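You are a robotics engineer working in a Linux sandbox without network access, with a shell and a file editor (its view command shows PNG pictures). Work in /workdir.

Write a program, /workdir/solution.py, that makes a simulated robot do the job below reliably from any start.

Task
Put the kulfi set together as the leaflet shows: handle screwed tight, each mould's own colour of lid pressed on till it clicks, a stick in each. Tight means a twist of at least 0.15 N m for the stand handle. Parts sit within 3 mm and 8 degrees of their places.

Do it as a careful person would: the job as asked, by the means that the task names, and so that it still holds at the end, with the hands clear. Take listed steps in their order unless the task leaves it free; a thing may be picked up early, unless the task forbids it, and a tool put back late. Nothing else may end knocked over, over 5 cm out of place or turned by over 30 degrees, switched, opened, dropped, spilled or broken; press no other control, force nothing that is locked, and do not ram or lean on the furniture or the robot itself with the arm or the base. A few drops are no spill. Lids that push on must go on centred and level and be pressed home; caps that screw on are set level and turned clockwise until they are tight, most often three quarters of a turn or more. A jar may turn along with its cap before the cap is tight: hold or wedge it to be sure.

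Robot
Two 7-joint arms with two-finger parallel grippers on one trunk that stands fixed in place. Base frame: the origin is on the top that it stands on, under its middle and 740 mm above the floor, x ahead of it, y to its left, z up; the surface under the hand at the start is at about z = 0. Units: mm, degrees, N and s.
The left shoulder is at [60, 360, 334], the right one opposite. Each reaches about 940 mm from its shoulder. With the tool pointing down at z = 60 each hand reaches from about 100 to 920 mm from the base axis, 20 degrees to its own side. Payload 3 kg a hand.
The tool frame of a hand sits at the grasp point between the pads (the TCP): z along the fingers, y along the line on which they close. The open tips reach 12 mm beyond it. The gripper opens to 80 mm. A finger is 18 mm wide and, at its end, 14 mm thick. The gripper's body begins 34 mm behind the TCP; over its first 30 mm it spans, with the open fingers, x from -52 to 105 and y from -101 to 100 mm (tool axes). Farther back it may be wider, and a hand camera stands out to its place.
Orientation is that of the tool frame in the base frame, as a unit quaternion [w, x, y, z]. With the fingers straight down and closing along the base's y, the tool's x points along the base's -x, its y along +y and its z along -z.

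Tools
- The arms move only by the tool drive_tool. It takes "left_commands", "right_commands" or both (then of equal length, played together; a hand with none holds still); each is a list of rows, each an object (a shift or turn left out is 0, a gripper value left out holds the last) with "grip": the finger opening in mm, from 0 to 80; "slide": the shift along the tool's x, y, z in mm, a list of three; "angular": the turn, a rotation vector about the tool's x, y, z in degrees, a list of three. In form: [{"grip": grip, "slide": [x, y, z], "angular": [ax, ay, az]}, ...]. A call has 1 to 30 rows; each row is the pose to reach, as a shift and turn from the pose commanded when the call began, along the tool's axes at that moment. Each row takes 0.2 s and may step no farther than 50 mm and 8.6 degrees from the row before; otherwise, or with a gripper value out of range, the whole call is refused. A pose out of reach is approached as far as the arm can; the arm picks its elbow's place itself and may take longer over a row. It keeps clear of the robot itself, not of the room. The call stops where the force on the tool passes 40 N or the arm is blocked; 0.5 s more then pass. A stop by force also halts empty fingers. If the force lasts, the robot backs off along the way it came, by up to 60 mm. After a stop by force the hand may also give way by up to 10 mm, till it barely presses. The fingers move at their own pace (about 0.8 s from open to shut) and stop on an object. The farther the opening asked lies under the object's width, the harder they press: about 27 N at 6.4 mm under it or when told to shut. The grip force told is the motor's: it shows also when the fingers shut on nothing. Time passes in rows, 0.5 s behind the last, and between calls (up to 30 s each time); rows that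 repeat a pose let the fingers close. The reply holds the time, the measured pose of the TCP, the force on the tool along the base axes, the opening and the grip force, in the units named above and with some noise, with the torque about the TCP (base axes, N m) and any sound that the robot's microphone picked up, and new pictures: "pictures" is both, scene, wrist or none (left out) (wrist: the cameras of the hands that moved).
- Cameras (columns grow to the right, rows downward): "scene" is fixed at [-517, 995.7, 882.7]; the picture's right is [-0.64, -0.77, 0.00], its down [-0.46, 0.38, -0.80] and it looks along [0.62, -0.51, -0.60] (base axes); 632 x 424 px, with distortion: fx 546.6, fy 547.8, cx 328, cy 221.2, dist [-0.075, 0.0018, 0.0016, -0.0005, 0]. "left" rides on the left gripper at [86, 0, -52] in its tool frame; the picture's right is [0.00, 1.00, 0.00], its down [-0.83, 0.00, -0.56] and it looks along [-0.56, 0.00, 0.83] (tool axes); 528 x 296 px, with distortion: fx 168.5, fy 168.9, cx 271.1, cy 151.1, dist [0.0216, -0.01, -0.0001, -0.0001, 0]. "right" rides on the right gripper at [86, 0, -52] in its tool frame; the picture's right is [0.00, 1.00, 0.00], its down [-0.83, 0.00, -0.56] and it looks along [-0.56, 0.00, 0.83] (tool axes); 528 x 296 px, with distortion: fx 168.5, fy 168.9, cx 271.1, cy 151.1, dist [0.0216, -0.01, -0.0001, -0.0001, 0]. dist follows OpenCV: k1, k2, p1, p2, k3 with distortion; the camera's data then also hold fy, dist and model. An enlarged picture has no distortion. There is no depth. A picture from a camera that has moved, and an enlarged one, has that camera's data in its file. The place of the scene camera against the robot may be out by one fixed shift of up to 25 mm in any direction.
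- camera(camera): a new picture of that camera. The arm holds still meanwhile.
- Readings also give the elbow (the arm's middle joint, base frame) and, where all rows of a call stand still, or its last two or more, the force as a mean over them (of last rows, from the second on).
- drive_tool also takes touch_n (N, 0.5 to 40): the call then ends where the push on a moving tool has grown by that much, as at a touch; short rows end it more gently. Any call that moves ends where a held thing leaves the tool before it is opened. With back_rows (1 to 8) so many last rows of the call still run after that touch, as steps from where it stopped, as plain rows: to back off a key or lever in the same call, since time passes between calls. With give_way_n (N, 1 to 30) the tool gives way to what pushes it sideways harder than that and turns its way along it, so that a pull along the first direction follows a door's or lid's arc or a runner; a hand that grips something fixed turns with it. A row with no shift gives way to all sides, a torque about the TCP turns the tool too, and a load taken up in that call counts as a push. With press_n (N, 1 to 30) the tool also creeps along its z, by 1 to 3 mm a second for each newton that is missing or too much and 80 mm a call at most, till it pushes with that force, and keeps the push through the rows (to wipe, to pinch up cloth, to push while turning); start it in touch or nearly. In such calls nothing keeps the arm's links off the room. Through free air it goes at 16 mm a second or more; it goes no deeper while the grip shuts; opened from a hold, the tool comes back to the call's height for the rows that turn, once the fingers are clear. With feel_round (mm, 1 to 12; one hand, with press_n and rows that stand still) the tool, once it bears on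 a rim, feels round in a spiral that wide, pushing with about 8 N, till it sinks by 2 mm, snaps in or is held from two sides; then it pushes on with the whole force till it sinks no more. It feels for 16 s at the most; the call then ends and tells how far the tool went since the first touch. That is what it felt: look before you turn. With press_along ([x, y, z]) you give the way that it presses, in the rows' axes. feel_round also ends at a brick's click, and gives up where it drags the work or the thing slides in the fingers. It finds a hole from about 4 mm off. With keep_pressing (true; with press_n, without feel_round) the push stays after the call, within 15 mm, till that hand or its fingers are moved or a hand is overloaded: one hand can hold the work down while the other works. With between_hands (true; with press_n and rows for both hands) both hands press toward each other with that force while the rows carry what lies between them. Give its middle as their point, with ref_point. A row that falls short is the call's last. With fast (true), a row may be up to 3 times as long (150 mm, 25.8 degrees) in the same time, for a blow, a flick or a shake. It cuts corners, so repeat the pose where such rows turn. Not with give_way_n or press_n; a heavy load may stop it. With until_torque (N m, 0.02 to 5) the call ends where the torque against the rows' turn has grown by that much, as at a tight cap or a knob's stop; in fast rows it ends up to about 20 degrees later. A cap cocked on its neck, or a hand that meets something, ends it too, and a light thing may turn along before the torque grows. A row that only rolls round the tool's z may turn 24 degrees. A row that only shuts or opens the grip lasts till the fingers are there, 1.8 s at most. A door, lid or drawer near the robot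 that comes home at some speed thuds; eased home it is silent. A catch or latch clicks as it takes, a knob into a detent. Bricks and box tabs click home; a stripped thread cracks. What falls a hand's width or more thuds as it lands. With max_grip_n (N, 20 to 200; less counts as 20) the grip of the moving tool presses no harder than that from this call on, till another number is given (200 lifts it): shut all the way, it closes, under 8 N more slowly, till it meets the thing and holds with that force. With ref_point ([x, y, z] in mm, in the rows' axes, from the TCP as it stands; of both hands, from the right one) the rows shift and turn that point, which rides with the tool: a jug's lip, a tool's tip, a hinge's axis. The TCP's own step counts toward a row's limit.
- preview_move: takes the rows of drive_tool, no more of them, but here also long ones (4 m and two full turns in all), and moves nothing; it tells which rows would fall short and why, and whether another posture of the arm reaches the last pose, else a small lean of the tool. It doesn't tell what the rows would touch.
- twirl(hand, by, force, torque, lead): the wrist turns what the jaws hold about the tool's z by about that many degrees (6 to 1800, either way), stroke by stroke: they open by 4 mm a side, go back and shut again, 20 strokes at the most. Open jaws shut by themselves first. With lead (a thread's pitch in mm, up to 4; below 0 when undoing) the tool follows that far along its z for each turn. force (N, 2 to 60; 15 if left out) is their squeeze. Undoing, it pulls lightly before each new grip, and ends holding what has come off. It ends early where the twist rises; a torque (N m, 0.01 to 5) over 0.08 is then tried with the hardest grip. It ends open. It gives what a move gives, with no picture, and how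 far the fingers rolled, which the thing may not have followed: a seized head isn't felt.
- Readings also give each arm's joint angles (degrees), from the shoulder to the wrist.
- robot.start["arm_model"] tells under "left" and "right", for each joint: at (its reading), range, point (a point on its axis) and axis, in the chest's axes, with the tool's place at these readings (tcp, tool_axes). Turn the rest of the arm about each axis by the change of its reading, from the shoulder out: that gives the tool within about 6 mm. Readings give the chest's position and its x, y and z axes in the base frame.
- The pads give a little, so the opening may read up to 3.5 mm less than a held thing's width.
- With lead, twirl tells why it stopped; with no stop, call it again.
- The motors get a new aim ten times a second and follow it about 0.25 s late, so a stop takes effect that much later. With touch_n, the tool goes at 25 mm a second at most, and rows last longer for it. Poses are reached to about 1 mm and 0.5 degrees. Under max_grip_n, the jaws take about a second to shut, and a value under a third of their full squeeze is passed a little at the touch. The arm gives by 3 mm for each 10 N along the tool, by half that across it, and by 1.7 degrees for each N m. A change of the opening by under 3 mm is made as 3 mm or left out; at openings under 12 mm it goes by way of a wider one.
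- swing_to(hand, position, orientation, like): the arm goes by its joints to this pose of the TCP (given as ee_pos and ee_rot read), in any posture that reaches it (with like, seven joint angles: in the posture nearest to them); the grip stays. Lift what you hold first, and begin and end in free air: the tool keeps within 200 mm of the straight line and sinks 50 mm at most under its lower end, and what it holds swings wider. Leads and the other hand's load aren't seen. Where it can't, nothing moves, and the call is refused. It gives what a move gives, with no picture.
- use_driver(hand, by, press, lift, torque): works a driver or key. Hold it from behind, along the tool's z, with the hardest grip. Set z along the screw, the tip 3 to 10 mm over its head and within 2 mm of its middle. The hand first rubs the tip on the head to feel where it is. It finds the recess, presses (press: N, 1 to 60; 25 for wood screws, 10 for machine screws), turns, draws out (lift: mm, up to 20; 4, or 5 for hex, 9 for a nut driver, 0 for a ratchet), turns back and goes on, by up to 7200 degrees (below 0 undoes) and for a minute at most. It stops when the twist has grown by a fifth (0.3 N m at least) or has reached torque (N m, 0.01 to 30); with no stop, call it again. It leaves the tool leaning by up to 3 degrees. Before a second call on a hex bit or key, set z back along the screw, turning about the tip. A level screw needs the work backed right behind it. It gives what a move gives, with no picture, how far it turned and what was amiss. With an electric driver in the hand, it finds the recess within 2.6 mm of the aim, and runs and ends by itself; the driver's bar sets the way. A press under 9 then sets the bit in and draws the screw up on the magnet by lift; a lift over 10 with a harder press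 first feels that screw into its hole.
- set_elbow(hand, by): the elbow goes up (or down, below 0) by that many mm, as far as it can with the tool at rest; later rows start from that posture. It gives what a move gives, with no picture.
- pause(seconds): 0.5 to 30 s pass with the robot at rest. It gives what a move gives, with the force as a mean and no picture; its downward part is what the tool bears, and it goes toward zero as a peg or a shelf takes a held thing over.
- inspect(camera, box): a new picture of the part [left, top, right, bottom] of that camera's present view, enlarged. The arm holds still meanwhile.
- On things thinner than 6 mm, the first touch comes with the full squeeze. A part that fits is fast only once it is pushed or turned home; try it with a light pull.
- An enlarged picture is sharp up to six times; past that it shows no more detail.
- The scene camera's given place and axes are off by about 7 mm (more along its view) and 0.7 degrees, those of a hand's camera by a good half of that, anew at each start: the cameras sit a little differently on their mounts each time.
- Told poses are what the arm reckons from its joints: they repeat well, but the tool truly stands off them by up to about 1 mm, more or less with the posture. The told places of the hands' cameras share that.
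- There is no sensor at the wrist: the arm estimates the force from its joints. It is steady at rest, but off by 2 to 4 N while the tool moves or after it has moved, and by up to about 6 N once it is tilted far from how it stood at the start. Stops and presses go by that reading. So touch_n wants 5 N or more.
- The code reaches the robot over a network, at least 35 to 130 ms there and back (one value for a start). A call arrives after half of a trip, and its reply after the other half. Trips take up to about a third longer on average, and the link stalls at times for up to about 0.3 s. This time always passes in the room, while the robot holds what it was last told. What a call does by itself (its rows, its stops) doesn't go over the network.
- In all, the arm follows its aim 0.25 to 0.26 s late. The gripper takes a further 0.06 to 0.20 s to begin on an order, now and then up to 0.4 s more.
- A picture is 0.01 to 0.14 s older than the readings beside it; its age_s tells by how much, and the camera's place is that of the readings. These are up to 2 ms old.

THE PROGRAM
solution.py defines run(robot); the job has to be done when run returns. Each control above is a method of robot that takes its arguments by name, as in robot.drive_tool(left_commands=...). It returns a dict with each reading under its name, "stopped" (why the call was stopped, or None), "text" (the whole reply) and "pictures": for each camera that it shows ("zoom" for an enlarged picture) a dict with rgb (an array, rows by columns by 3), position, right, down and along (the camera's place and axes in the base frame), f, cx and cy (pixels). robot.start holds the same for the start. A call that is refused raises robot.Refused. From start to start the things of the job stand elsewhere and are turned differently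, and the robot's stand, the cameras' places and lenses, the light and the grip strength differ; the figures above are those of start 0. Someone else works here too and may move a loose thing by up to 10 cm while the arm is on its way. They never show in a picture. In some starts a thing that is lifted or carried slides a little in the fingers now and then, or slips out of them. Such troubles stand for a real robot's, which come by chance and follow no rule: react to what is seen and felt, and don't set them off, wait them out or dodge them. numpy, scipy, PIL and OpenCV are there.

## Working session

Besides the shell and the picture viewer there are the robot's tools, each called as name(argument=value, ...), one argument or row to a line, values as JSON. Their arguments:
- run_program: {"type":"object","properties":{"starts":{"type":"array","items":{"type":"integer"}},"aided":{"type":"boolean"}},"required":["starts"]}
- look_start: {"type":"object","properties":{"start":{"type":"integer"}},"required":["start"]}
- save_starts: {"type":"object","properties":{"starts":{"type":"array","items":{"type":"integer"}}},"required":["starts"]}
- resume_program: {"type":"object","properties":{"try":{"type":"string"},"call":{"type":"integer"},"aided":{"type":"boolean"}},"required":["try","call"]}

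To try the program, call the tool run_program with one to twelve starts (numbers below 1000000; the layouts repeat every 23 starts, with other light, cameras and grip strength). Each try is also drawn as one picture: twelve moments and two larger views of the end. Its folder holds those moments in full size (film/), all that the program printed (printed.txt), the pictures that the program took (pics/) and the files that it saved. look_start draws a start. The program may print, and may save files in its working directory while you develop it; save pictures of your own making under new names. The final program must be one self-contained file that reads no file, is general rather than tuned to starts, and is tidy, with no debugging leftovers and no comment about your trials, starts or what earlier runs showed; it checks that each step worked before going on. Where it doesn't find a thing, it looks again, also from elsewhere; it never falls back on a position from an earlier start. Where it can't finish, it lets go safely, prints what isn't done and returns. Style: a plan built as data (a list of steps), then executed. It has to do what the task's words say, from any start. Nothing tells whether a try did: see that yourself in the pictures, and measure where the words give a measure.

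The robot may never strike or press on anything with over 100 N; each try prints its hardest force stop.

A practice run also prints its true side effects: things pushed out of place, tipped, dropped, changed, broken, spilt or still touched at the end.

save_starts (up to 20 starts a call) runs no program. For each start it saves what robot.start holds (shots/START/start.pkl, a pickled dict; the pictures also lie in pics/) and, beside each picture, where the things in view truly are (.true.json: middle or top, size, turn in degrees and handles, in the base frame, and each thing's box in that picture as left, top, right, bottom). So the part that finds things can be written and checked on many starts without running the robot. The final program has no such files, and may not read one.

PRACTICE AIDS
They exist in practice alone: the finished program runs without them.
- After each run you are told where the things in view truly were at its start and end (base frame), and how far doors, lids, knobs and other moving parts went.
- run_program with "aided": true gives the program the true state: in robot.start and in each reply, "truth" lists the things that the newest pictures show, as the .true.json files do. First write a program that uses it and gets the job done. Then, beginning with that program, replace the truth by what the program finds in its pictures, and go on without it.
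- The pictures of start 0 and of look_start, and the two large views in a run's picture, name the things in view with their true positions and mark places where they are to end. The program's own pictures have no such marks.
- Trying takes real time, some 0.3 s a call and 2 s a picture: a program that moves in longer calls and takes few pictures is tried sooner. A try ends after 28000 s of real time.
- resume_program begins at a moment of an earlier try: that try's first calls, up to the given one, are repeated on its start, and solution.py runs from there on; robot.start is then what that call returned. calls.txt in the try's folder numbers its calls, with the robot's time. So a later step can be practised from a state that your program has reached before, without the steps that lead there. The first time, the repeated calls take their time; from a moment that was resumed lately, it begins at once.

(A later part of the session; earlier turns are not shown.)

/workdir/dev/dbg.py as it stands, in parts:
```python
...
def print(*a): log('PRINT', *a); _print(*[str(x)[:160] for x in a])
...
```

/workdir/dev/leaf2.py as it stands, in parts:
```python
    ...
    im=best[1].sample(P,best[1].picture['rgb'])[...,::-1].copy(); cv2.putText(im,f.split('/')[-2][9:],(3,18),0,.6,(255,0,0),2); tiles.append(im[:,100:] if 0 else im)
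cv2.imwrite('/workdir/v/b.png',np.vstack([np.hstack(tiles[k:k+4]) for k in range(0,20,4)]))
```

run_program(
  starts=[71,72,73,74,76,78,80,88,90,100],
)

```text
start 71: the program ran to its end; ended at 1398 s after 732 calls; force stops 1, the hardest at 40 N; side effects: none; picture: runs/039_start71/film.png
truly, at the start (base frame, mm): kulfi stand base middle [288.0, 269.0, 37.0], turned -131.0 degrees; mould holder middle [426.0, 115.0, 11.0], turned -128.0 degrees; kulfi mould middle [481.0, 323.0, 43.0], turned -101.0 degrees; bamboo stick middle [36.0, 169.0, 67.0], turned -167.0 degrees; kulfi mould middle [415.0, 455.0, 43.0], turned -158.0 degrees; bamboo stick middle [3.0, 162.0, 67.0], turned -167.0 degrees; kulfi mould middle [518.0, 468.0, 43.0], turned -151.0 degrees; bamboo stick middle [-30.0, 154.0, 67.0], turned -167.0 degrees; kulfi mould middle [611.0, 420.0, 43.0], turned -143.0 degrees; bamboo stick middle [-63.0, 146.0, 67.0], turned -167.0 degrees; kulfi mould middle [551.0, 386.0, 43.0], turned -159.0 degrees; bamboo stick middle [-96.0, 139.0, 67.0], turned -167.0 degrees; kulfi mould middle [670.0, 355.0, 43.0], turned -162.0 degrees; bamboo stick middle [-130.0, 131.0, 67.0], turned -167.0 degrees; stand handle middle [459.0, 514.0, 44.0], turned -102.0 degrees; mould lid middle [185.0, 176.0, 10.0], turned -135.0 degrees
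truly, at the end (base frame, mm): kulfi stand base middle [416.0, 205.0, 37.0], turned -131.0 degrees; mould holder middle [416.0, 205.0, 55.0], turned -131.0 degrees; kulfi mould middle [453.0, 248.0, 49.0], turned -112.0 degrees; bamboo stick middle [362.0, 216.0, 73.0], turned 152.0 degrees; kulfi mould middle [433.0, 153.0, 49.0], turned 172.0 degrees; bamboo stick middle [398.0, 259.0, 73.0], turned 41.0 degrees; kulfi mould middle [362.0, 216.0, 49.0], turned 88.0 degrees; bamboo stick middle [453.0, 247.0, 73.0], turned -22.0 degrees; kulfi mould middle [379.0, 164.0, 49.0], turned 145.0 degrees; bamboo stick middle [470.0, 195.0, 73.0], turned -64.0 degrees; kulfi mould middle [398.0, 259.0, 49.0], turned -157.0 degrees; bamboo stick middle [433.0, 153.0, 73.0], turned -67.0 degrees; kulfi mould middle [470.0, 194.0, 49.0], turned -119.0 degrees; bamboo stick middle [380.0, 163.0, 73.0], turned -68.0 degrees; stand handle middle [416.0, 205.0, 110.0], turned -113.0 degrees; mould lid middle [379.0, 164.0, 91.0], turned -169.0 degrees
seat the holder on the base: the fingers missed the holder
The kulfi set is put together.

start 72: the program ran to its end; ended at 1233 s after 745 calls; force stops 0; side effects: none; picture: runs/039_start72/film.png
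truly, at the start (base frame, mm): kulfi stand base middle [224.0, 332.0, 37.0], turned -98.0 degrees; mould holder middle [432.0, 311.0, 11.0], turned -78.0 degrees; bamboo stick middle [187.0, 133.0, 67.0], turned -96.0 degrees; kulfi mould middle [395.0, 600.0, 43.0], turned -128.0 degrees; bamboo stick middle [183.0, 99.0, 67.0], turned -96.0 degrees; bamboo stick middle [180.0, 65.0, 67.0], turned -96.0 degrees; kulfi mould middle [436.0, 679.0, 43.0], turned -57.0 degrees; bamboo stick middle [176.0, 31.0, 67.0], turned -96.0 degrees; bamboo stick middle [173.0, -3.0, 67.0], turned -96.0 degrees; kulfi mould middle [307.0, 643.0, 43.0], turned -58.0 degrees; bamboo stick middle [169.0, -37.0, 67.0], turned -96.0 degrees; mould lid middle [283.0, 199.0, 10.0], turned -96.0 degrees; mould lid middle [376.0, 110.0, 10.0], turned -86.0 degrees; mould lid middle [311.0, 134.0, 10.0], turned -97.0 degrees; mould lid middle [274.0, -88.0, 10.0], turned -89.0 degrees; mould lid middle [259.0, 24.0, 10.0], turned -70.0 degrees
truly, at the end (base frame, mm): kulfi stand base middle [419.0, 471.0, 37.0], turned 155.0 degrees; mould holder middle [419.0, 471.0, 55.0], turned 155.0 degrees; kulfi mould middle [413.0, 527.0, 49.0], turned -100.0 degrees; bamboo stick middle [371.0, 440.0, 73.0], turned -31.0 degrees; kulfi mould middle [368.0, 494.0, 49.0], turned -93.0 degrees; bamboo stick middle [368.0, 494.0, 73.0], turned 95.0 degrees; kulfi mould middle [372.0, 440.0, 49.0], turned 97.0 degrees; bamboo stick middle [413.0, 528.0, 73.0], turned 44.0 degrees; kulfi mould middle [423.0, 415.0, 49.0], turned -112.0 degrees; bamboo stick middle [423.0, 415.0, 73.0], turned -97.0 degrees; kulfi mould middle [469.0, 447.0, 49.0], turned -116.0 degrees; kulfi mould middle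 [464.0, 503.0, 49.0], turned -16.0 degrees; stand handle middle [419.0, 471.0, 110.0], turned -167.0 degrees; mould lid middle [413.0, 527.0, 91.0], turned 5.0 degrees; mould lid middle [469.0, 447.0, 91.0], turned -37.0 degrees; mould lid middle [372.0, 440.0, 91.0], turned -158.0 degrees
stand a yellow mould in seat 6: the arm stopped: stopped in row 4 (left hand): the held thing left the tool; the commanded pose is now the measured one
press a pink lid on mould 1: the arm stopped: stopped in row 12 (left hand): the held thing left the tool; the commanded pose is now the measured one
The kulfi set is put together.

start 73: the program ran to its end; ended at 1014 s after 604 calls; force stops 0; side effects: none; picture: runs/039_start73/film.png
truly, at the start (base frame, mm): kulfi stand base middle [238.0, 339.0, 37.0], turned -108.0 degrees; mould holder middle [438.0, 338.0, 11.0], turned -85.0 degrees; kulfi mould middle [179.0, 505.0, 43.0], turned -80.0 degrees; bamboo stick middle [198.0, 131.0, 67.0], turned -110.0 degrees; kulfi mould middle [342.0, 595.0, 43.0], turned -66.0 degrees; bamboo stick middle [187.0, 99.0, 67.0], turned -110.0 degrees; kulfi mould middle [243.0, 527.0, 43.0], turned -61.0 degrees; bamboo stick middle [175.0, 67.0, 67.0], turned -110.0 degrees; kulfi mould middle [241.0, 647.0, 43.0], turned -62.0 degrees; bamboo stick middle [164.0, 35.0, 67.0], turned -110.0 degrees; kulfi mould middle [138.0, 685.0, 43.0], turned -102.0 degrees; bamboo stick middle [152.0, 3.0, 67.0], turned -110.0 degrees; kulfi mould middle [350.0, 747.0, 43.0], turned -68.0 degrees; bamboo stick middle [141.0, -29.0, 67.0], turned -110.0 degrees; stand handle middle [98.0, 567.0, 44.0], turned -83.0 degrees; mould lid middle [303.0, 188.0, 10.0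], turned -102.0 degrees
truly, at the end (base frame, mm): kulfi stand base middle [430.0, 458.0, 37.0], turned -108.0 degrees; mould holder middle [430.0, 459.0, 55.0], turned -108.0 degrees; kulfi mould middle [447.0, 511.0, 49.0], turned -44.0 degrees; bamboo stick middle [374.0, 447.0, 73.0], turned -31.0 degrees; kulfi mould middle [392.0, 499.0, 49.0], turned -28.0 degrees; bamboo stick middle [392.0, 499.0, 73.0], turned 96.0 degrees; kulfi mould middle [374.0, 447.0, 49.0], turned -20.0 degrees; bamboo stick middle [447.0, 511.0, 73.0], turned 14.0 degrees; kulfi mould middle [412.0, 405.0, 49.0], turned -170.0 degrees; bamboo stick middle [484.0, 469.0, 73.0], turned -23.0 degrees; kulfi mould middle [467.0, 418.0, 49.0], turned -172.0 degrees; bamboo stick middle [413.0, 405.0, 73.0], turned 34.0 degrees; kulfi mould middle [484.0, 469.0, 49.0], turned -61.0 degrees; bamboo stick middle [467.0, 418.0, 73.0], turned -53.0 degrees; stand handle middle [430.0, 458.0, 110.0], turned -110.0 degrees; mould lid middle [447.0, 511.0, 91.0], turned -50.0 degrees
The kulfi set is put together.

start 74: the program ran to its end; ended at 970 s after 575 calls; force stops 0; side effects: none; picture: runs/039_start74/film.png
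truly, at the start (base frame, mm): kulfi stand base middle [237.0, 359.0, 37.0], turned -72.0 degrees; mould holder middle [443.0, 253.0, 11.0], turned -87.0 degrees; kulfi mould middle [313.0, 525.0, 43.0], turned -119.0 degrees; bamboo stick middle [165.0, 138.0, 67.0], turned -81.0 degrees; kulfi mould middle [435.0, 536.0, 43.0], turned -78.0 degrees; bamboo stick middle [170.0, 104.0, 67.0], turned -81.0 degrees; kulfi mould middle [264.0, 638.0, 43.0], turned -71.0 degrees; bamboo stick middle [176.0, 71.0, 67.0], turned -81.0 degrees; kulfi mould middle [390.0, 669.0, 43.0], turned -89.0 degrees; bamboo stick middle [181.0, 37.0, 67.0], turned -81.0 degrees; kulfi mould middle [222.0, 774.0, 43.0], turned -119.0 degrees; bamboo stick middle [187.0, 4.0, 67.0], turned -81.0 degrees; kulfi mould middle [378.0, 744.0, 43.0], turned -51.0 degrees; bamboo stick middle [192.0, -30.0, 67.0], turned -81.0 degrees; mould lid middle [275.0, 134.0, 10.0], turned -71.0 degrees; mould lid middle [392.0, 107.0, 10.0], turned -84.0 degrees
truly, at the end (base frame, mm): kulfi stand base middle [425.0, 255.0, 37.0], turned -70.0 degrees; mould holder middle [425.0, 255.0, 55.0], turned -11.0 degrees; kulfi mould middle [443.0, 202.0, 49.0], turned -173.0 degrees; bamboo stick middle [387.0, 214.0, 73.0], turned -102.0 degrees; kulfi mould middle [370.0, 264.0, 49.0], turned 116.0 degrees; bamboo stick middle [370.0, 264.0, 73.0], turned -28.0 degrees; kulfi mould middle [388.0, 213.0, 49.0], turned 173.0 degrees; bamboo stick middle [406.0, 308.0, 73.0], turned 69.0 degrees; kulfi mould middle [406.0, 309.0, 49.0], turned -99.0 degrees; bamboo stick middle [443.0, 202.0, 73.0], turned -85.0 degrees; kulfi mould middle [480.0, 245.0, 49.0], turned -147.0 degrees; bamboo stick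 middle [480.0, 244.0, 73.0], turned -26.0 degrees; kulfi mould middle [461.0, 298.0, 49.0], turned -180.0 degrees; bamboo stick middle [461.0, 299.0, 73.0], turned 31.0 degrees; stand handle middle [425.0, 255.0, 110.0], turned -161.0 degrees; mould lid middle [406.0, 309.0, 91.0], turned -72.0 degrees
The kulfi set is put together.

start 76: the program ran to its end; ended at 1085 s after 638 calls; force stops 0; side effects: none; picture: runs/039_start76/film.png
truly, at the start (base frame, mm): kulfi stand base middle [229.0, 226.0, 37.0], turned -89.0 degrees; mould holder middle [423.0, 321.0, 11.0], turned -88.0 degrees; kulfi mould middle [226.0, 361.0, 43.0], turned -83.0 degrees; bamboo stick middle [126.0, 37.0, 67.0], turned -79.0 degrees; kulfi mould middle [376.0, 510.0, 43.0], turned -90.0 degrees; bamboo stick middle [132.0, 4.0, 67.0], turned -79.0 degrees; kulfi mould middle [300.0, 436.0, 43.0], turned -69.0 degrees; bamboo stick middle [139.0, -29.0, 67.0], turned -79.0 degrees; kulfi mould middle [292.0, 549.0, 43.0], turned -112.0 degrees; bamboo stick middle [145.0, -63.0, 67.0], turned -79.0 degrees; bamboo stick middle [151.0, -96.0, 67.0], turned -79.0 degrees; bamboo stick middle [158.0, -130.0, 67.0], turned -79.0 degrees; mould lid middle [227.0, 37.0, 10.0], turned -93.0 degrees; mould lid middle [415.0, 40.0, 10.0], turned -74.0 degrees; mould lid middle [270.0, -58.0, 10.0], turned -82.0 degrees; mould lid middle [255.0, -189.0, 10.0], turned -89.0 degrees
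truly, at the end (base frame, mm): kulfi stand base middle [418.0, 197.0, 37.0], turned -88.0 degrees; mould holder middle [418.0, 197.0, 55.0], turned -149.0 degrees; kulfi mould middle [416.0, 253.0, 49.0], turned -76.0 degrees; bamboo stick middle [370.0, 167.0, 73.0], turned 59.0 degrees; kulfi mould middle [467.0, 170.0, 49.0], turned -81.0 degrees; bamboo stick middle [369.0, 224.0, 73.0], turned -3.0 degrees; kulfi mould middle [370.0, 167.0, 49.0], turned -150.0 degrees; bamboo stick middle [419.0, 141.0, 73.0], turned -60.0 degrees; kulfi mould middle [419.0, 142.0, 49.0], turned -177.0 degrees; bamboo stick middle [466.0, 169.0, 73.0], turned -27.0 degrees; kulfi mould middle [368.0, 224.0, 49.0], turned 14.0 degrees; kulfi mould middle [466.0, 227.0, 49.0], turned -85.0 degrees; bamboo stick middle [416.0, 254.0, 73.0], turned -67.0 degrees; stand handle middle [418.0, 197.0, 110.0], turned -126.0 degrees; mould lid middle [416.0, 253.0, 91.0], turned 92.0 degrees; mould lid middle [368.0, 224.0, 91.0], turned 168.0 degrees
press a green lid on mould 2: the fingers missed the green lid
The kulfi set is put together.

start 78: the program ran to its end; ended at 1146 s after 706 calls; force stops 0; side effects: none; picture: runs/039_start78/film.png
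truly, at the start (base frame, mm): kulfi stand base middle [233.0, 271.0, 37.0], turned -59.0 degrees; mould holder middle [451.0, 235.0, 11.0], turned -86.0 degrees; bamboo stick middle [199.0, 82.0, 67.0], turned -104.0 degrees; kulfi mould middle [464.0, 446.0, 43.0], turned -98.0 degrees; bamboo stick middle [191.0, 49.0, 67.0], turned -104.0 degrees; bamboo stick middle [183.0, 16.0, 67.0], turned -104.0 degrees; kulfi mould middle [370.0, 507.0, 43.0], turned -80.0 degrees; bamboo stick middle [175.0, -17.0, 67.0], turned -104.0 degrees; kulfi mould middle [248.0, 538.0, 43.0], turned -99.0 degrees; bamboo stick middle [167.0, -50.0, 67.0], turned -104.0 degrees; kulfi mould middle [301.0, 624.0, 43.0], turned -86.0 degrees; bamboo stick middle [159.0, -83.0, 67.0], turned -104.0 degrees; mould lid middle [319.0, 108.0, 10.0], turned -118.0 degrees; mould lid middle [359.0, 27.0, 10.0], turned -103.0 degrees; mould lid middle [273.0, -73.0, 10.0], turned -109.0 degrees; mould lid middle [275.0, 17.0, 10.0], turned -59.0 degrees
truly, at the end (base frame, mm): kulfi stand base middle [422.0, 216.0, 37.0], turned -57.0 degrees; mould holder middle [422.0, 216.0, 55.0], turned -57.0 degrees; kulfi mould middle [447.0, 267.0, 49.0], turned 96.0 degrees; bamboo stick middle [477.0, 219.0, 73.0], turned -62.0 degrees; kulfi mould middle [452.0, 169.0, 49.0], turned -117.0 degrees; bamboo stick middle [451.0, 170.0, 73.0], turned -70.0 degrees; kulfi mould middle [366.0, 214.0, 49.0], turned 83.0 degrees; bamboo stick middle [397.0, 167.0, 73.0], turned -132.0 degrees; kulfi mould middle [397.0, 166.0, 49.0], turned -154.0 degrees; bamboo stick middle [447.0, 267.0, 73.0], turned 31.0 degrees; kulfi mould middle [392.0, 262.0, 49.0], turned -73.0 degrees; bamboo stick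 middle [366.0, 213.0, 73.0], turned -22.0 degrees; kulfi mould middle [478.0, 218.0, 49.0], turned -78.0 degrees; bamboo stick middle [392.0, 263.0, 73.0], turned -64.0 degrees; stand handle middle [422.0, 216.0, 110.0], turned 179.0 degrees; mould lid middle [447.0, 267.0, 91.0], turned -105.0 degrees
stand a pink mould in seat 4: the arm stopped: stopped in row 19 (left hand): the held thing left the tool; the commanded pose is now the measured one
press a green lid on mould 5: the arm stopped: stopped in row 14 (left hand): the held thing left the tool; the commanded pose is now the measured one
The kulfi set is put together.

start 80: the program ran to its end; ended at 1116 s after 625 calls; force stops 0; side effects: none; picture: runs/039_start80/film.png
truly, at the start (base frame, mm): kulfi stand base middle [356.0, 349.0, 37.0], turned -126.0 degrees; mould holder middle [459.0, 152.0, 11.0], turned -120.0 degrees; kulfi mould middle [412.0, 576.0, 43.0], turned -144.0 degrees; bamboo stick middle [112.0, 219.0, 67.0], turned -147.0 degrees; kulfi mould middle [460.0, 509.0, 43.0], turned -120.0 degrees; bamboo stick middle [84.0, 201.0, 67.0], turned -147.0 degrees; kulfi mould middle [564.0, 529.0, 43.0], turned -129.0 degrees; bamboo stick middle [55.0, 182.0, 67.0], turned -147.0 degrees; kulfi mould middle [710.0, 392.0, 43.0], turned -138.0 degrees; bamboo stick middle [26.0, 164.0, 67.0], turned -147.0 degrees; kulfi mould middle [618.0, 616.0, 43.0], turned -107.0 degrees; bamboo stick middle [-2.0, 146.0, 67.0], turned -147.0 degrees; kulfi mould middle [649.0, 466.0, 43.0], turned -102.0 degrees; bamboo stick middle [-31.0, 127.0, 67.0], turned -147.0 degrees; stand handle middle [489.0, 568.0, 44.0], turned -154.0 degrees; mould lid middle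 [215.0, 227.0, 10.0], turned -148.0 degrees
truly, at the end (base frame, mm): kulfi stand base middle [453.0, 323.0, 37.0], turned -126.0 degrees; mould holder middle [453.0, 323.0, 55.0], turned -67.0 degrees; kulfi mould middle [486.0, 369.0, 49.0], turned 174.0 degrees; bamboo stick middle [475.0, 272.0, 73.0], turned -145.0 degrees; kulfi mould middle [476.0, 272.0, 49.0], turned -151.0 degrees; bamboo stick middle [396.0, 330.0, 73.0], turned -171.0 degrees; kulfi mould middle [397.0, 329.0, 49.0], turned -152.0 degrees; bamboo stick middle [428.0, 374.0, 73.0], turned 14.0 degrees; kulfi mould middle [419.0, 279.0, 49.0], turned 155.0 degrees; bamboo stick middle [485.0, 369.0, 73.0], turned 5.0 degrees; kulfi mould middle [429.0, 374.0, 49.0], turned -139.0 degrees; bamboo stick middle [508.0, 316.0, 73.0], turned -3.0 degrees; kulfi mould middle [508.0, 316.0, 49.0], turned -67.0 degrees; bamboo stick middle [418.0, 279.0, 73.0], turned -114.0 degrees; stand handle middle [453.0, 323.0, 110.0], turned -154.0 degrees; mould lid middle [419.0, 279.0, 91.0], turned 158.0 degrees
The kulfi set is put together.

start 88: the program ran to its end; ended at 943 s after 558 calls; force stops 0; side effects: none; picture: runs/039_start88/film.png
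truly, at the start (base frame, mm): kulfi stand base middle [229.0, 209.0, 37.0], turned -78.0 degrees; mould holder middle [456.0, 126.0, 11.0], turned -69.0 degrees; kulfi mould middle [275.0, 355.0, 43.0], turned -89.0 degrees; bamboo stick middle [110.0, -31.0, 67.0], turned -69.0 degrees; kulfi mould middle [385.0, 394.0, 43.0], turned -83.0 degrees; bamboo stick middle [123.0, -63.0, 67.0], turned -69.0 degrees; bamboo stick middle [135.0, -94.0, 67.0], turned -69.0 degrees; kulfi mould middle [429.0, 522.0, 43.0], turned -64.0 degrees; bamboo stick middle [148.0, -126.0, 67.0], turned -69.0 degrees; kulfi mould middle [292.0, 518.0, 43.0], turned -64.0 degrees; bamboo stick middle [160.0, -158.0, 67.0], turned -69.0 degrees; kulfi mould middle [308.0, 603.0, 43.0], turned -97.0 degrees; bamboo stick middle [172.0, -189.0, 67.0], turned -69.0 degrees; stand handle middle [201.0, 410.0, 44.0], turned -118.0 degrees; mould lid middle [194.0, 41.0, 10.0], turned -90.0 degrees; mould lid middle [304.0, -21.0, 10.0], turned -85.0 degrees
truly, at the end (base frame, mm): kulfi stand base middle [362.0, 130.0, 37.0], turned -75.0 degrees; mould holder middle [362.0, 130.0, 55.0], turned -75.0 degrees; kulfi mould middle [347.0, 185.0, 49.0], turned -50.0 degrees; bamboo stick middle [416.0, 115.0, 73.0], turned -56.0 degrees; kulfi mould middle [416.0, 115.0, 49.0], turned -56.0 degrees; bamboo stick middle [376.0, 75.0, 73.0], turned -41.0 degrees; kulfi mould middle [323.0, 91.0, 49.0], turned 127.0 degrees; bamboo stick middle [347.0, 185.0, 73.0], turned -41.0 degrees; kulfi mould middle [376.0, 76.0, 49.0], turned -110.0 degrees; bamboo stick middle [401.0, 169.0, 73.0], turned 53.0 degrees; kulfi mould middle [308.0, 145.0, 49.0], turned 131.0 degrees; bamboo stick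 middle [308.0, 145.0, 73.0], turned 2.0 degrees; kulfi mould middle [401.0, 170.0, 49.0], turned -147.0 degrees; bamboo stick middle [322.0, 90.0, 73.0], turned 50.0 degrees; stand handle middle [362.0, 130.0, 110.0], turned -120.0 degrees; mould lid middle [347.0, 185.0, 91.0], turned -16.0 degrees
The kulfi set is put together.

start 90: the program ran to its end; ended at 1029 s after 607 calls; force stops 0; side effects: none; picture: runs/039_start90/film.png
truly, at the start (base frame, mm): kulfi stand base middle [262.0, 204.0, 37.0], turned -89.0 degrees; mould holder middle [460.0, 270.0, 11.0], turned -83.0 degrees; kulfi mould middle [325.0, 430.0, 43.0], turned -103.0 degrees; bamboo stick middle [116.0, 8.0, 67.0], turned -94.0 degrees; kulfi mould middle [392.0, 413.0, 43.0], turned -92.0 degrees; bamboo stick middle [113.0, -26.0, 67.0], turned -94.0 degrees; kulfi mould middle [296.0, 498.0, 43.0], turned -102.0 degrees; bamboo stick middle [111.0, -60.0, 67.0], turned -94.0 degrees; kulfi mould middle [307.0, 564.0, 43.0], turned -93.0 degrees; bamboo stick middle [109.0, -94.0, 67.0], turned -94.0 degrees; bamboo stick middle [107.0, -128.0, 67.0], turned -94.0 degrees; kulfi mould middle [409.0, 610.0, 43.0], turned -77.0 degrees; bamboo stick middle [105.0, -162.0, 67.0], turned -94.0 degrees; mould lid middle [222.0, 16.0, 10.0], turned -80.0 degrees; mould lid middle [436.0, 116.0, 10.0], turned -105.0 degrees; mould lid middle [297.0, 70.0, 10.0], turned -125.0 degrees
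truly, at the end (base frame, mm): kulfi stand base middle [420.0, 260.0, 37.0], turned -90.0 degrees; mould holder middle [420.0, 260.0, 55.0], turned -150.0 degrees; kulfi mould middle [420.0, 317.0, 49.0], turned -72.0 degrees; bamboo stick middle [370.0, 289.0, 73.0], turned 26.0 degrees; kulfi mould middle [468.0, 232.0, 49.0], turned -79.0 degrees; kulfi mould middle [371.0, 232.0, 49.0], turned 144.0 degrees; bamboo stick middle [420.0, 316.0, 73.0], turned -90.0 degrees; kulfi mould middle [420.0, 205.0, 49.0], turned -171.0 degrees; bamboo stick middle [469.0, 233.0, 73.0], turned -7.0 degrees; kulfi mould middle [371.0, 288.0, 49.0], turned -147.0 degrees; bamboo stick middle [420.0, 205.0, 73.0], turned -66.0 degrees; kulfi mould middle [467.0, 288.0, 49.0], turned -52.0 degrees; bamboo stick middle [372.0, 232.0, 73.0], turned 7.0 degrees; stand handle middle [420.0, 260.0, 110.0], turned -118.0 degrees; mould lid middle [420.0, 317.0, 91.0], turned 58.0 degrees; mould lid middle [371.0, 288.0, 91.0], turned -149.0 degrees
press a pink lid on mould 4: the fingers missed the pink lid
The kulfi set is put together.

start 100: the program ran to its end; ended at 946 s after 563 calls; force stops 0; side effects: none; picture: runs/039_start100/film.png
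truly, at the start (base frame, mm): kulfi stand base middle [228.0, 145.0, 37.0], turned -86.0 degrees; mould holder middle [429.0, 165.0, 11.0], turned -83.0 degrees; kulfi mould middle [389.0, 305.0, 43.0], turned -73.0 degrees; bamboo stick middle [103.0, -90.0, 67.0], turned -64.0 degrees; kulfi mould middle [298.0, 332.0, 43.0], turned -67.0 degrees; bamboo stick middle [118.0, -120.0, 67.0], turned -64.0 degrees; kulfi mould middle [280.0, 422.0, 43.0], turned -97.0 degrees; bamboo stick middle [132.0, -151.0, 67.0], turned -64.0 degrees; kulfi mould middle [461.0, 430.0, 43.0], turned -51.0 degrees; bamboo stick middle [147.0, -181.0, 67.0], turned -64.0 degrees; kulfi mould middle [245.0, 536.0, 43.0], turned -53.0 degrees; bamboo stick middle [162.0, -212.0, 67.0], turned -64.0 degrees; kulfi mould middle [369.0, 549.0, 43.0], turned -94.0 degrees; bamboo stick middle [177.0, -243.0, 67.0], turned -64.0 degrees; stand handle middle [185.0, 466.0, 44.0], turned -123.0 degrees; mould lid middle [353.0, 1.0, 10.0], turned -84.0 degrees
truly, at the end (base frame, mm): kulfi stand base middle [381.0, 144.0, 37.0], turned -83.0 degrees; mould holder middle [381.0, 144.0, 55.0], turned -83.0 degrees; kulfi mould middle [374.0, 200.0, 49.0], turned -12.0 degrees; bamboo stick middle [387.0, 89.0, 73.0], turned -37.0 degrees; kulfi mould middle [329.0, 167.0, 49.0], turned 163.0 degrees; bamboo stick middle [433.0, 122.0, 73.0], turned -5.0 degrees; kulfi mould middle [336.0, 111.0, 49.0], turned 173.0 degrees; bamboo stick middle [425.0, 178.0, 73.0], turned 44.0 degrees; kulfi mould middle [386.0, 88.0, 49.0], turned -85.0 degrees; bamboo stick middle [374.0, 199.0, 73.0], turned -41.0 degrees; kulfi mould middle [432.0, 122.0, 49.0], turned -64.0 degrees; bamboo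 stick middle [329.0, 167.0, 73.0], turned -142.0 degrees; kulfi mould middle [425.0, 178.0, 49.0], turned -140.0 degrees; bamboo stick middle [336.0, 110.0, 73.0], turned 46.0 degrees; stand handle middle [381.0, 144.0, 110.0], turned -135.0 degrees; mould lid middle [374.0, 200.0, 91.0], turned 20.0 degrees
The kulfi set is put together.
```

```bash
cd /workdir && ls runs/039_start72 runs/039_start72/pics | head -12; head -c 700 runs/039_start72/calls.txt; echo; grep -n -i "torque" runs/039_start72/calls.txt | cut -c1-260 | head -12; for r in runs/03[78]_*/log.txt; do echo -n "$(basename $(dirname $r)): "; grep turn_handle $r | awk '{printf "%s/%s ", $4, $6}'; echo; done
```

```text
runs/039_start72:
calls.txt
film
film.png
pics
printed.txt
solution.py

runs/039_start72/pics:
000_left.json
000_left.png
000_right.json
1 1.6 s drive_tool
2 5.0 s drive_tool
3 5.5 s preview_move
4 9.4 s drive_tool
5 10.2 s swing_to
6 10.3 s camera
7 10.5 s preview_move
8 13.2 s drive_tool
9 13.3 s camera
10 13.5 s preview_move
11 15.9 s drive_tool
12 15.9 s camera
13 16.1 s preview_move
14 19.1 s drive_tool
15 19.1 s camera
16 19.3 s preview_move
17 21.5 s drive_tool
18 21.6 s camera
19 21.8 s preview_move
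20 25.1 s drive_tool
21 25.2 s camera
22 30.7 s preview_move
23 35.3 s drive_tool
24 35.4 s inspect
25 36.3 s preview_move
26 39.9 s drive_tool
27 40.0 s inspect
28 40.9 s preview_move
29 44.1 s drive_tool
30 44.1 s inspect
31 45.1 s preview_move
32 47.6 s drive_tool
33 47.7 s inspect
34 48.7 s preview_move
35 51.9 s drive
037_start107: False/212 False/440 False/668 False/897 False/1126 False/1355 True/1455 True/1456 
037_start51: False/212 False/440 False/667 False/895 False/1123 False/1351 True/1481 True/1482 
037_start53: False/210 False/438 False/666 False/893 False/1121 False/1348 True/1453 True/1473 
037_start55: False/207 False/435 False/662 False/890 False/1118 False/1346 True/1468 True/1468 
037_start56: False/210 False/438 False/667 False/896 False/1125 False/1354 True/1470 True/1471 
037_start57: False/212 False/440 False/668 False/896 False/1124 False/1352 True/1467 True/1473 
037_start77: False/208 False/436 False/664 False/892 False/1119 False/1347 True/1457 True/1457 
037_start82: False/209 False/437 False/666 False/894 False/1122 False/1351 True/1468 True/1474 
037_start83: False/210 False/438 False/665 False/894 False/1122 False/1350 True/1466 True/1468 
037_start84: False/211 False/440 False/668 False/896 False/1125 False/1354 True/1463 True/1464 
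038_start130: False/210 False/438 False/666 False/894 False/1121 False/1348 True/1470 True/1471 
038_start58: False/212 False/440 False/668 False/896 False/1123 False/1351 True/1467 True/1484 
038_start62: False/211 False/439 False/667 False/895 False/1124 False/1352 True/1463 True/1464 
038_start63: False/212 False/440 False/668 False/896 False/1123 False/1352 True/1466 True/1477 
038_start64: False/207 False/435 False/663 False/891 False/1120 False/1348 True/1456 True/1457 
038_start66: False/207 False/435 False/662 False/890 False/1117 False/1344 True/1457 True/1458 
038_start68: False/207 False/434 False/662 False/890 False/1117 False/1345 True/1462 True/1463 
038_start69: False/210 False/438 False/665 False/893 False/1120 False/1348 True/1496 True/1498 
038_start70: False/208 False/435 False/663 False/891 False/1119 False/1346 True/1463 True/1469 
038_start79: False/212 True/439 False/459 False/687 False/914 False/1142 False/1369 True/1469 True/1476 
```

```bash
cd /workdir && cat > dev/endmont.py <<'EOF'
import sys,glob,cv2,numpy as np,os
tiles=[]
for d in sorted(glob.glob(f'/workdir/runs/{sys.argv[1]}_start*')):
    F=sorted(glob.glob(d+'/film/*.png')); best=None
    for f in F[-2:]:
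        im=cv2.imread(f); h=cv2.cvtColor(im,cv2.COLOR_BGR2HSV)
        pink=((h[...,0]>150)&(h[...,0]<176)&(h[...,1]>80)&(h[...,2]>70)).astype(np.float32)
        yel=((h[...,0]>18)&(h[...,0]<32)&(h[...,1]>170)).astype(np.float32)
        s=cv2.boxFilter(pink,-1,(70,70),normalize=False)*np.sqrt(cv2.boxFilter(yel,-1,(70,70),normalize=False).clip(0)); v,u=np.unravel_index(s.argmax(),s.shape)
        w=(pink+yel)[max(v-45,0):v+45,max(u-45,0):u+45]; yy,xx=np.nonzero(w); v,u=max(v-45,0)+int(yy.mean()),max(u-45,0)+int(xx.mean())
        if best is None or f==F[-1] and s.max()>0.7*best[0] or s.max()>best[0]: best=(s.max(),cv2.getRectSubPix(im,(100,100),(float(u),float(v))),os.path.basename(f))
    t=cv2.resize(best[1],(300,300),interpolation=cv2.INTER_CUBIC); cv2.putText(t,d.split('start')[-1]+' '+best[2][:-4],(4,20),0,.6,(255,255,255),2); tiles.append(t)
tiles+=[tiles[0]*0]*(-len(tiles)%5)
cv2.imwrite('/workdir/v/b.png',np.vstack([np.hstack(tiles[k:k+5]) for k in range(0,len(tiles),5)]))
EOF
python3 dev/endmont.py 039; ls runs/039_start72/pics | tail -4; python3 -c "
import cv2,glob; print(cv2.imread(glob.glob('/workdir/runs/039_start72/film/11*')[0]).shape)"
```

```text
797_zoom.json
797_zoom.png
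803_zoom.json
803_zoom.png
(400, 640, 3)
```

View /workdir/v/b.png

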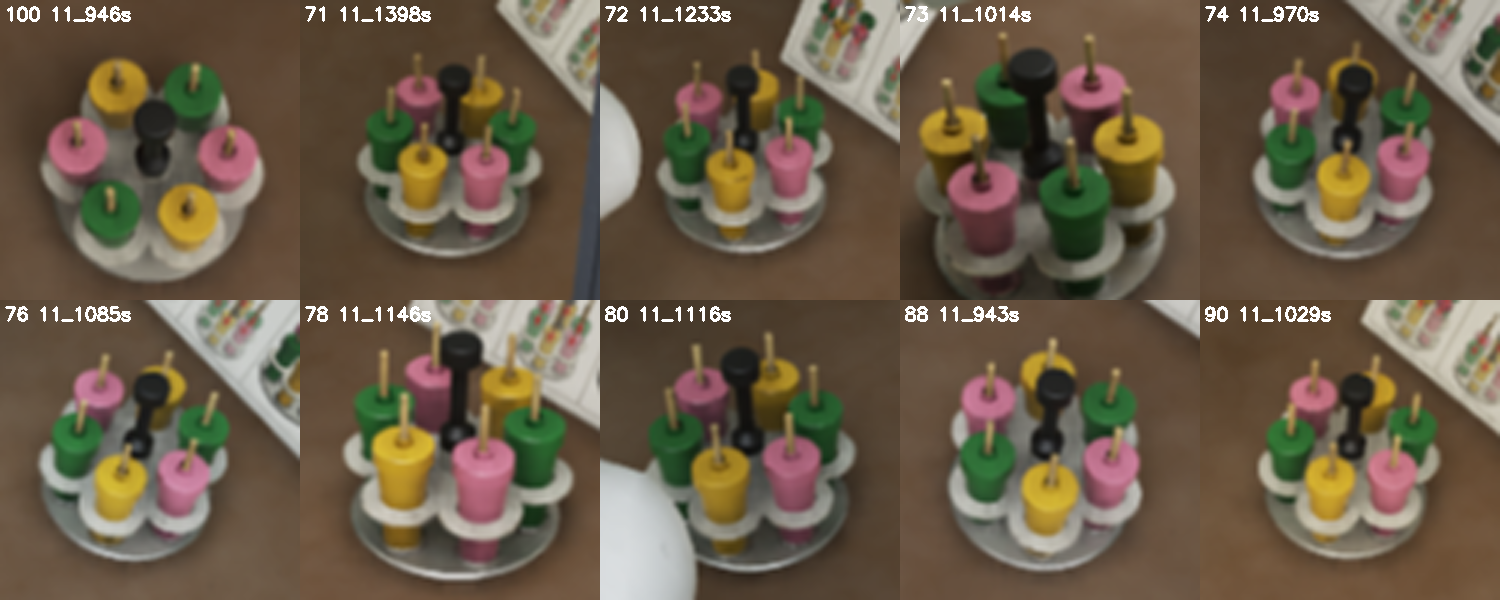

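```bash
cd /workdir && python3 - <<'EOF'
import cv2,glob,numpy as np
d='/workdir/runs/039_start72'
t=[]
for f in sorted(glob.glob(d+'/film/*.png'))[-4:]:
    im=cv2.imread(f); t.append(im)
h=cv2.cvtColor(t[-1],cv2.COLOR_BGR2HSV)
pink=((h[...,0]>150)&(h[...,0]<176)&(h[...,1]>80)&(h[...,2]>70)).astype(np.float32)
s=cv2.boxFilter(pink,-1,(70,70)); v,u=np.unravel_index(s.argmax(),s.shape)
row=[cv2.resize(cv2.getRectSubPix(im,(110,110),(float(u),float(v))),(330,330),interpolation=cv2.INTER_CUBIC) for im in t]
Z=[cv2.resize(cv2.imread(f),(330,330)) for f in sorted(glob.glob(d+'/pics/*zoom.png'))[-12:]]
Z=[Z[k] for k in (7,8,10,11)]
cv2.imwrite('/workdir/v/b.png',np.vstack([np.hstack(row),np.hstack(Z)]))
EOF
```

```text
(no output)
```

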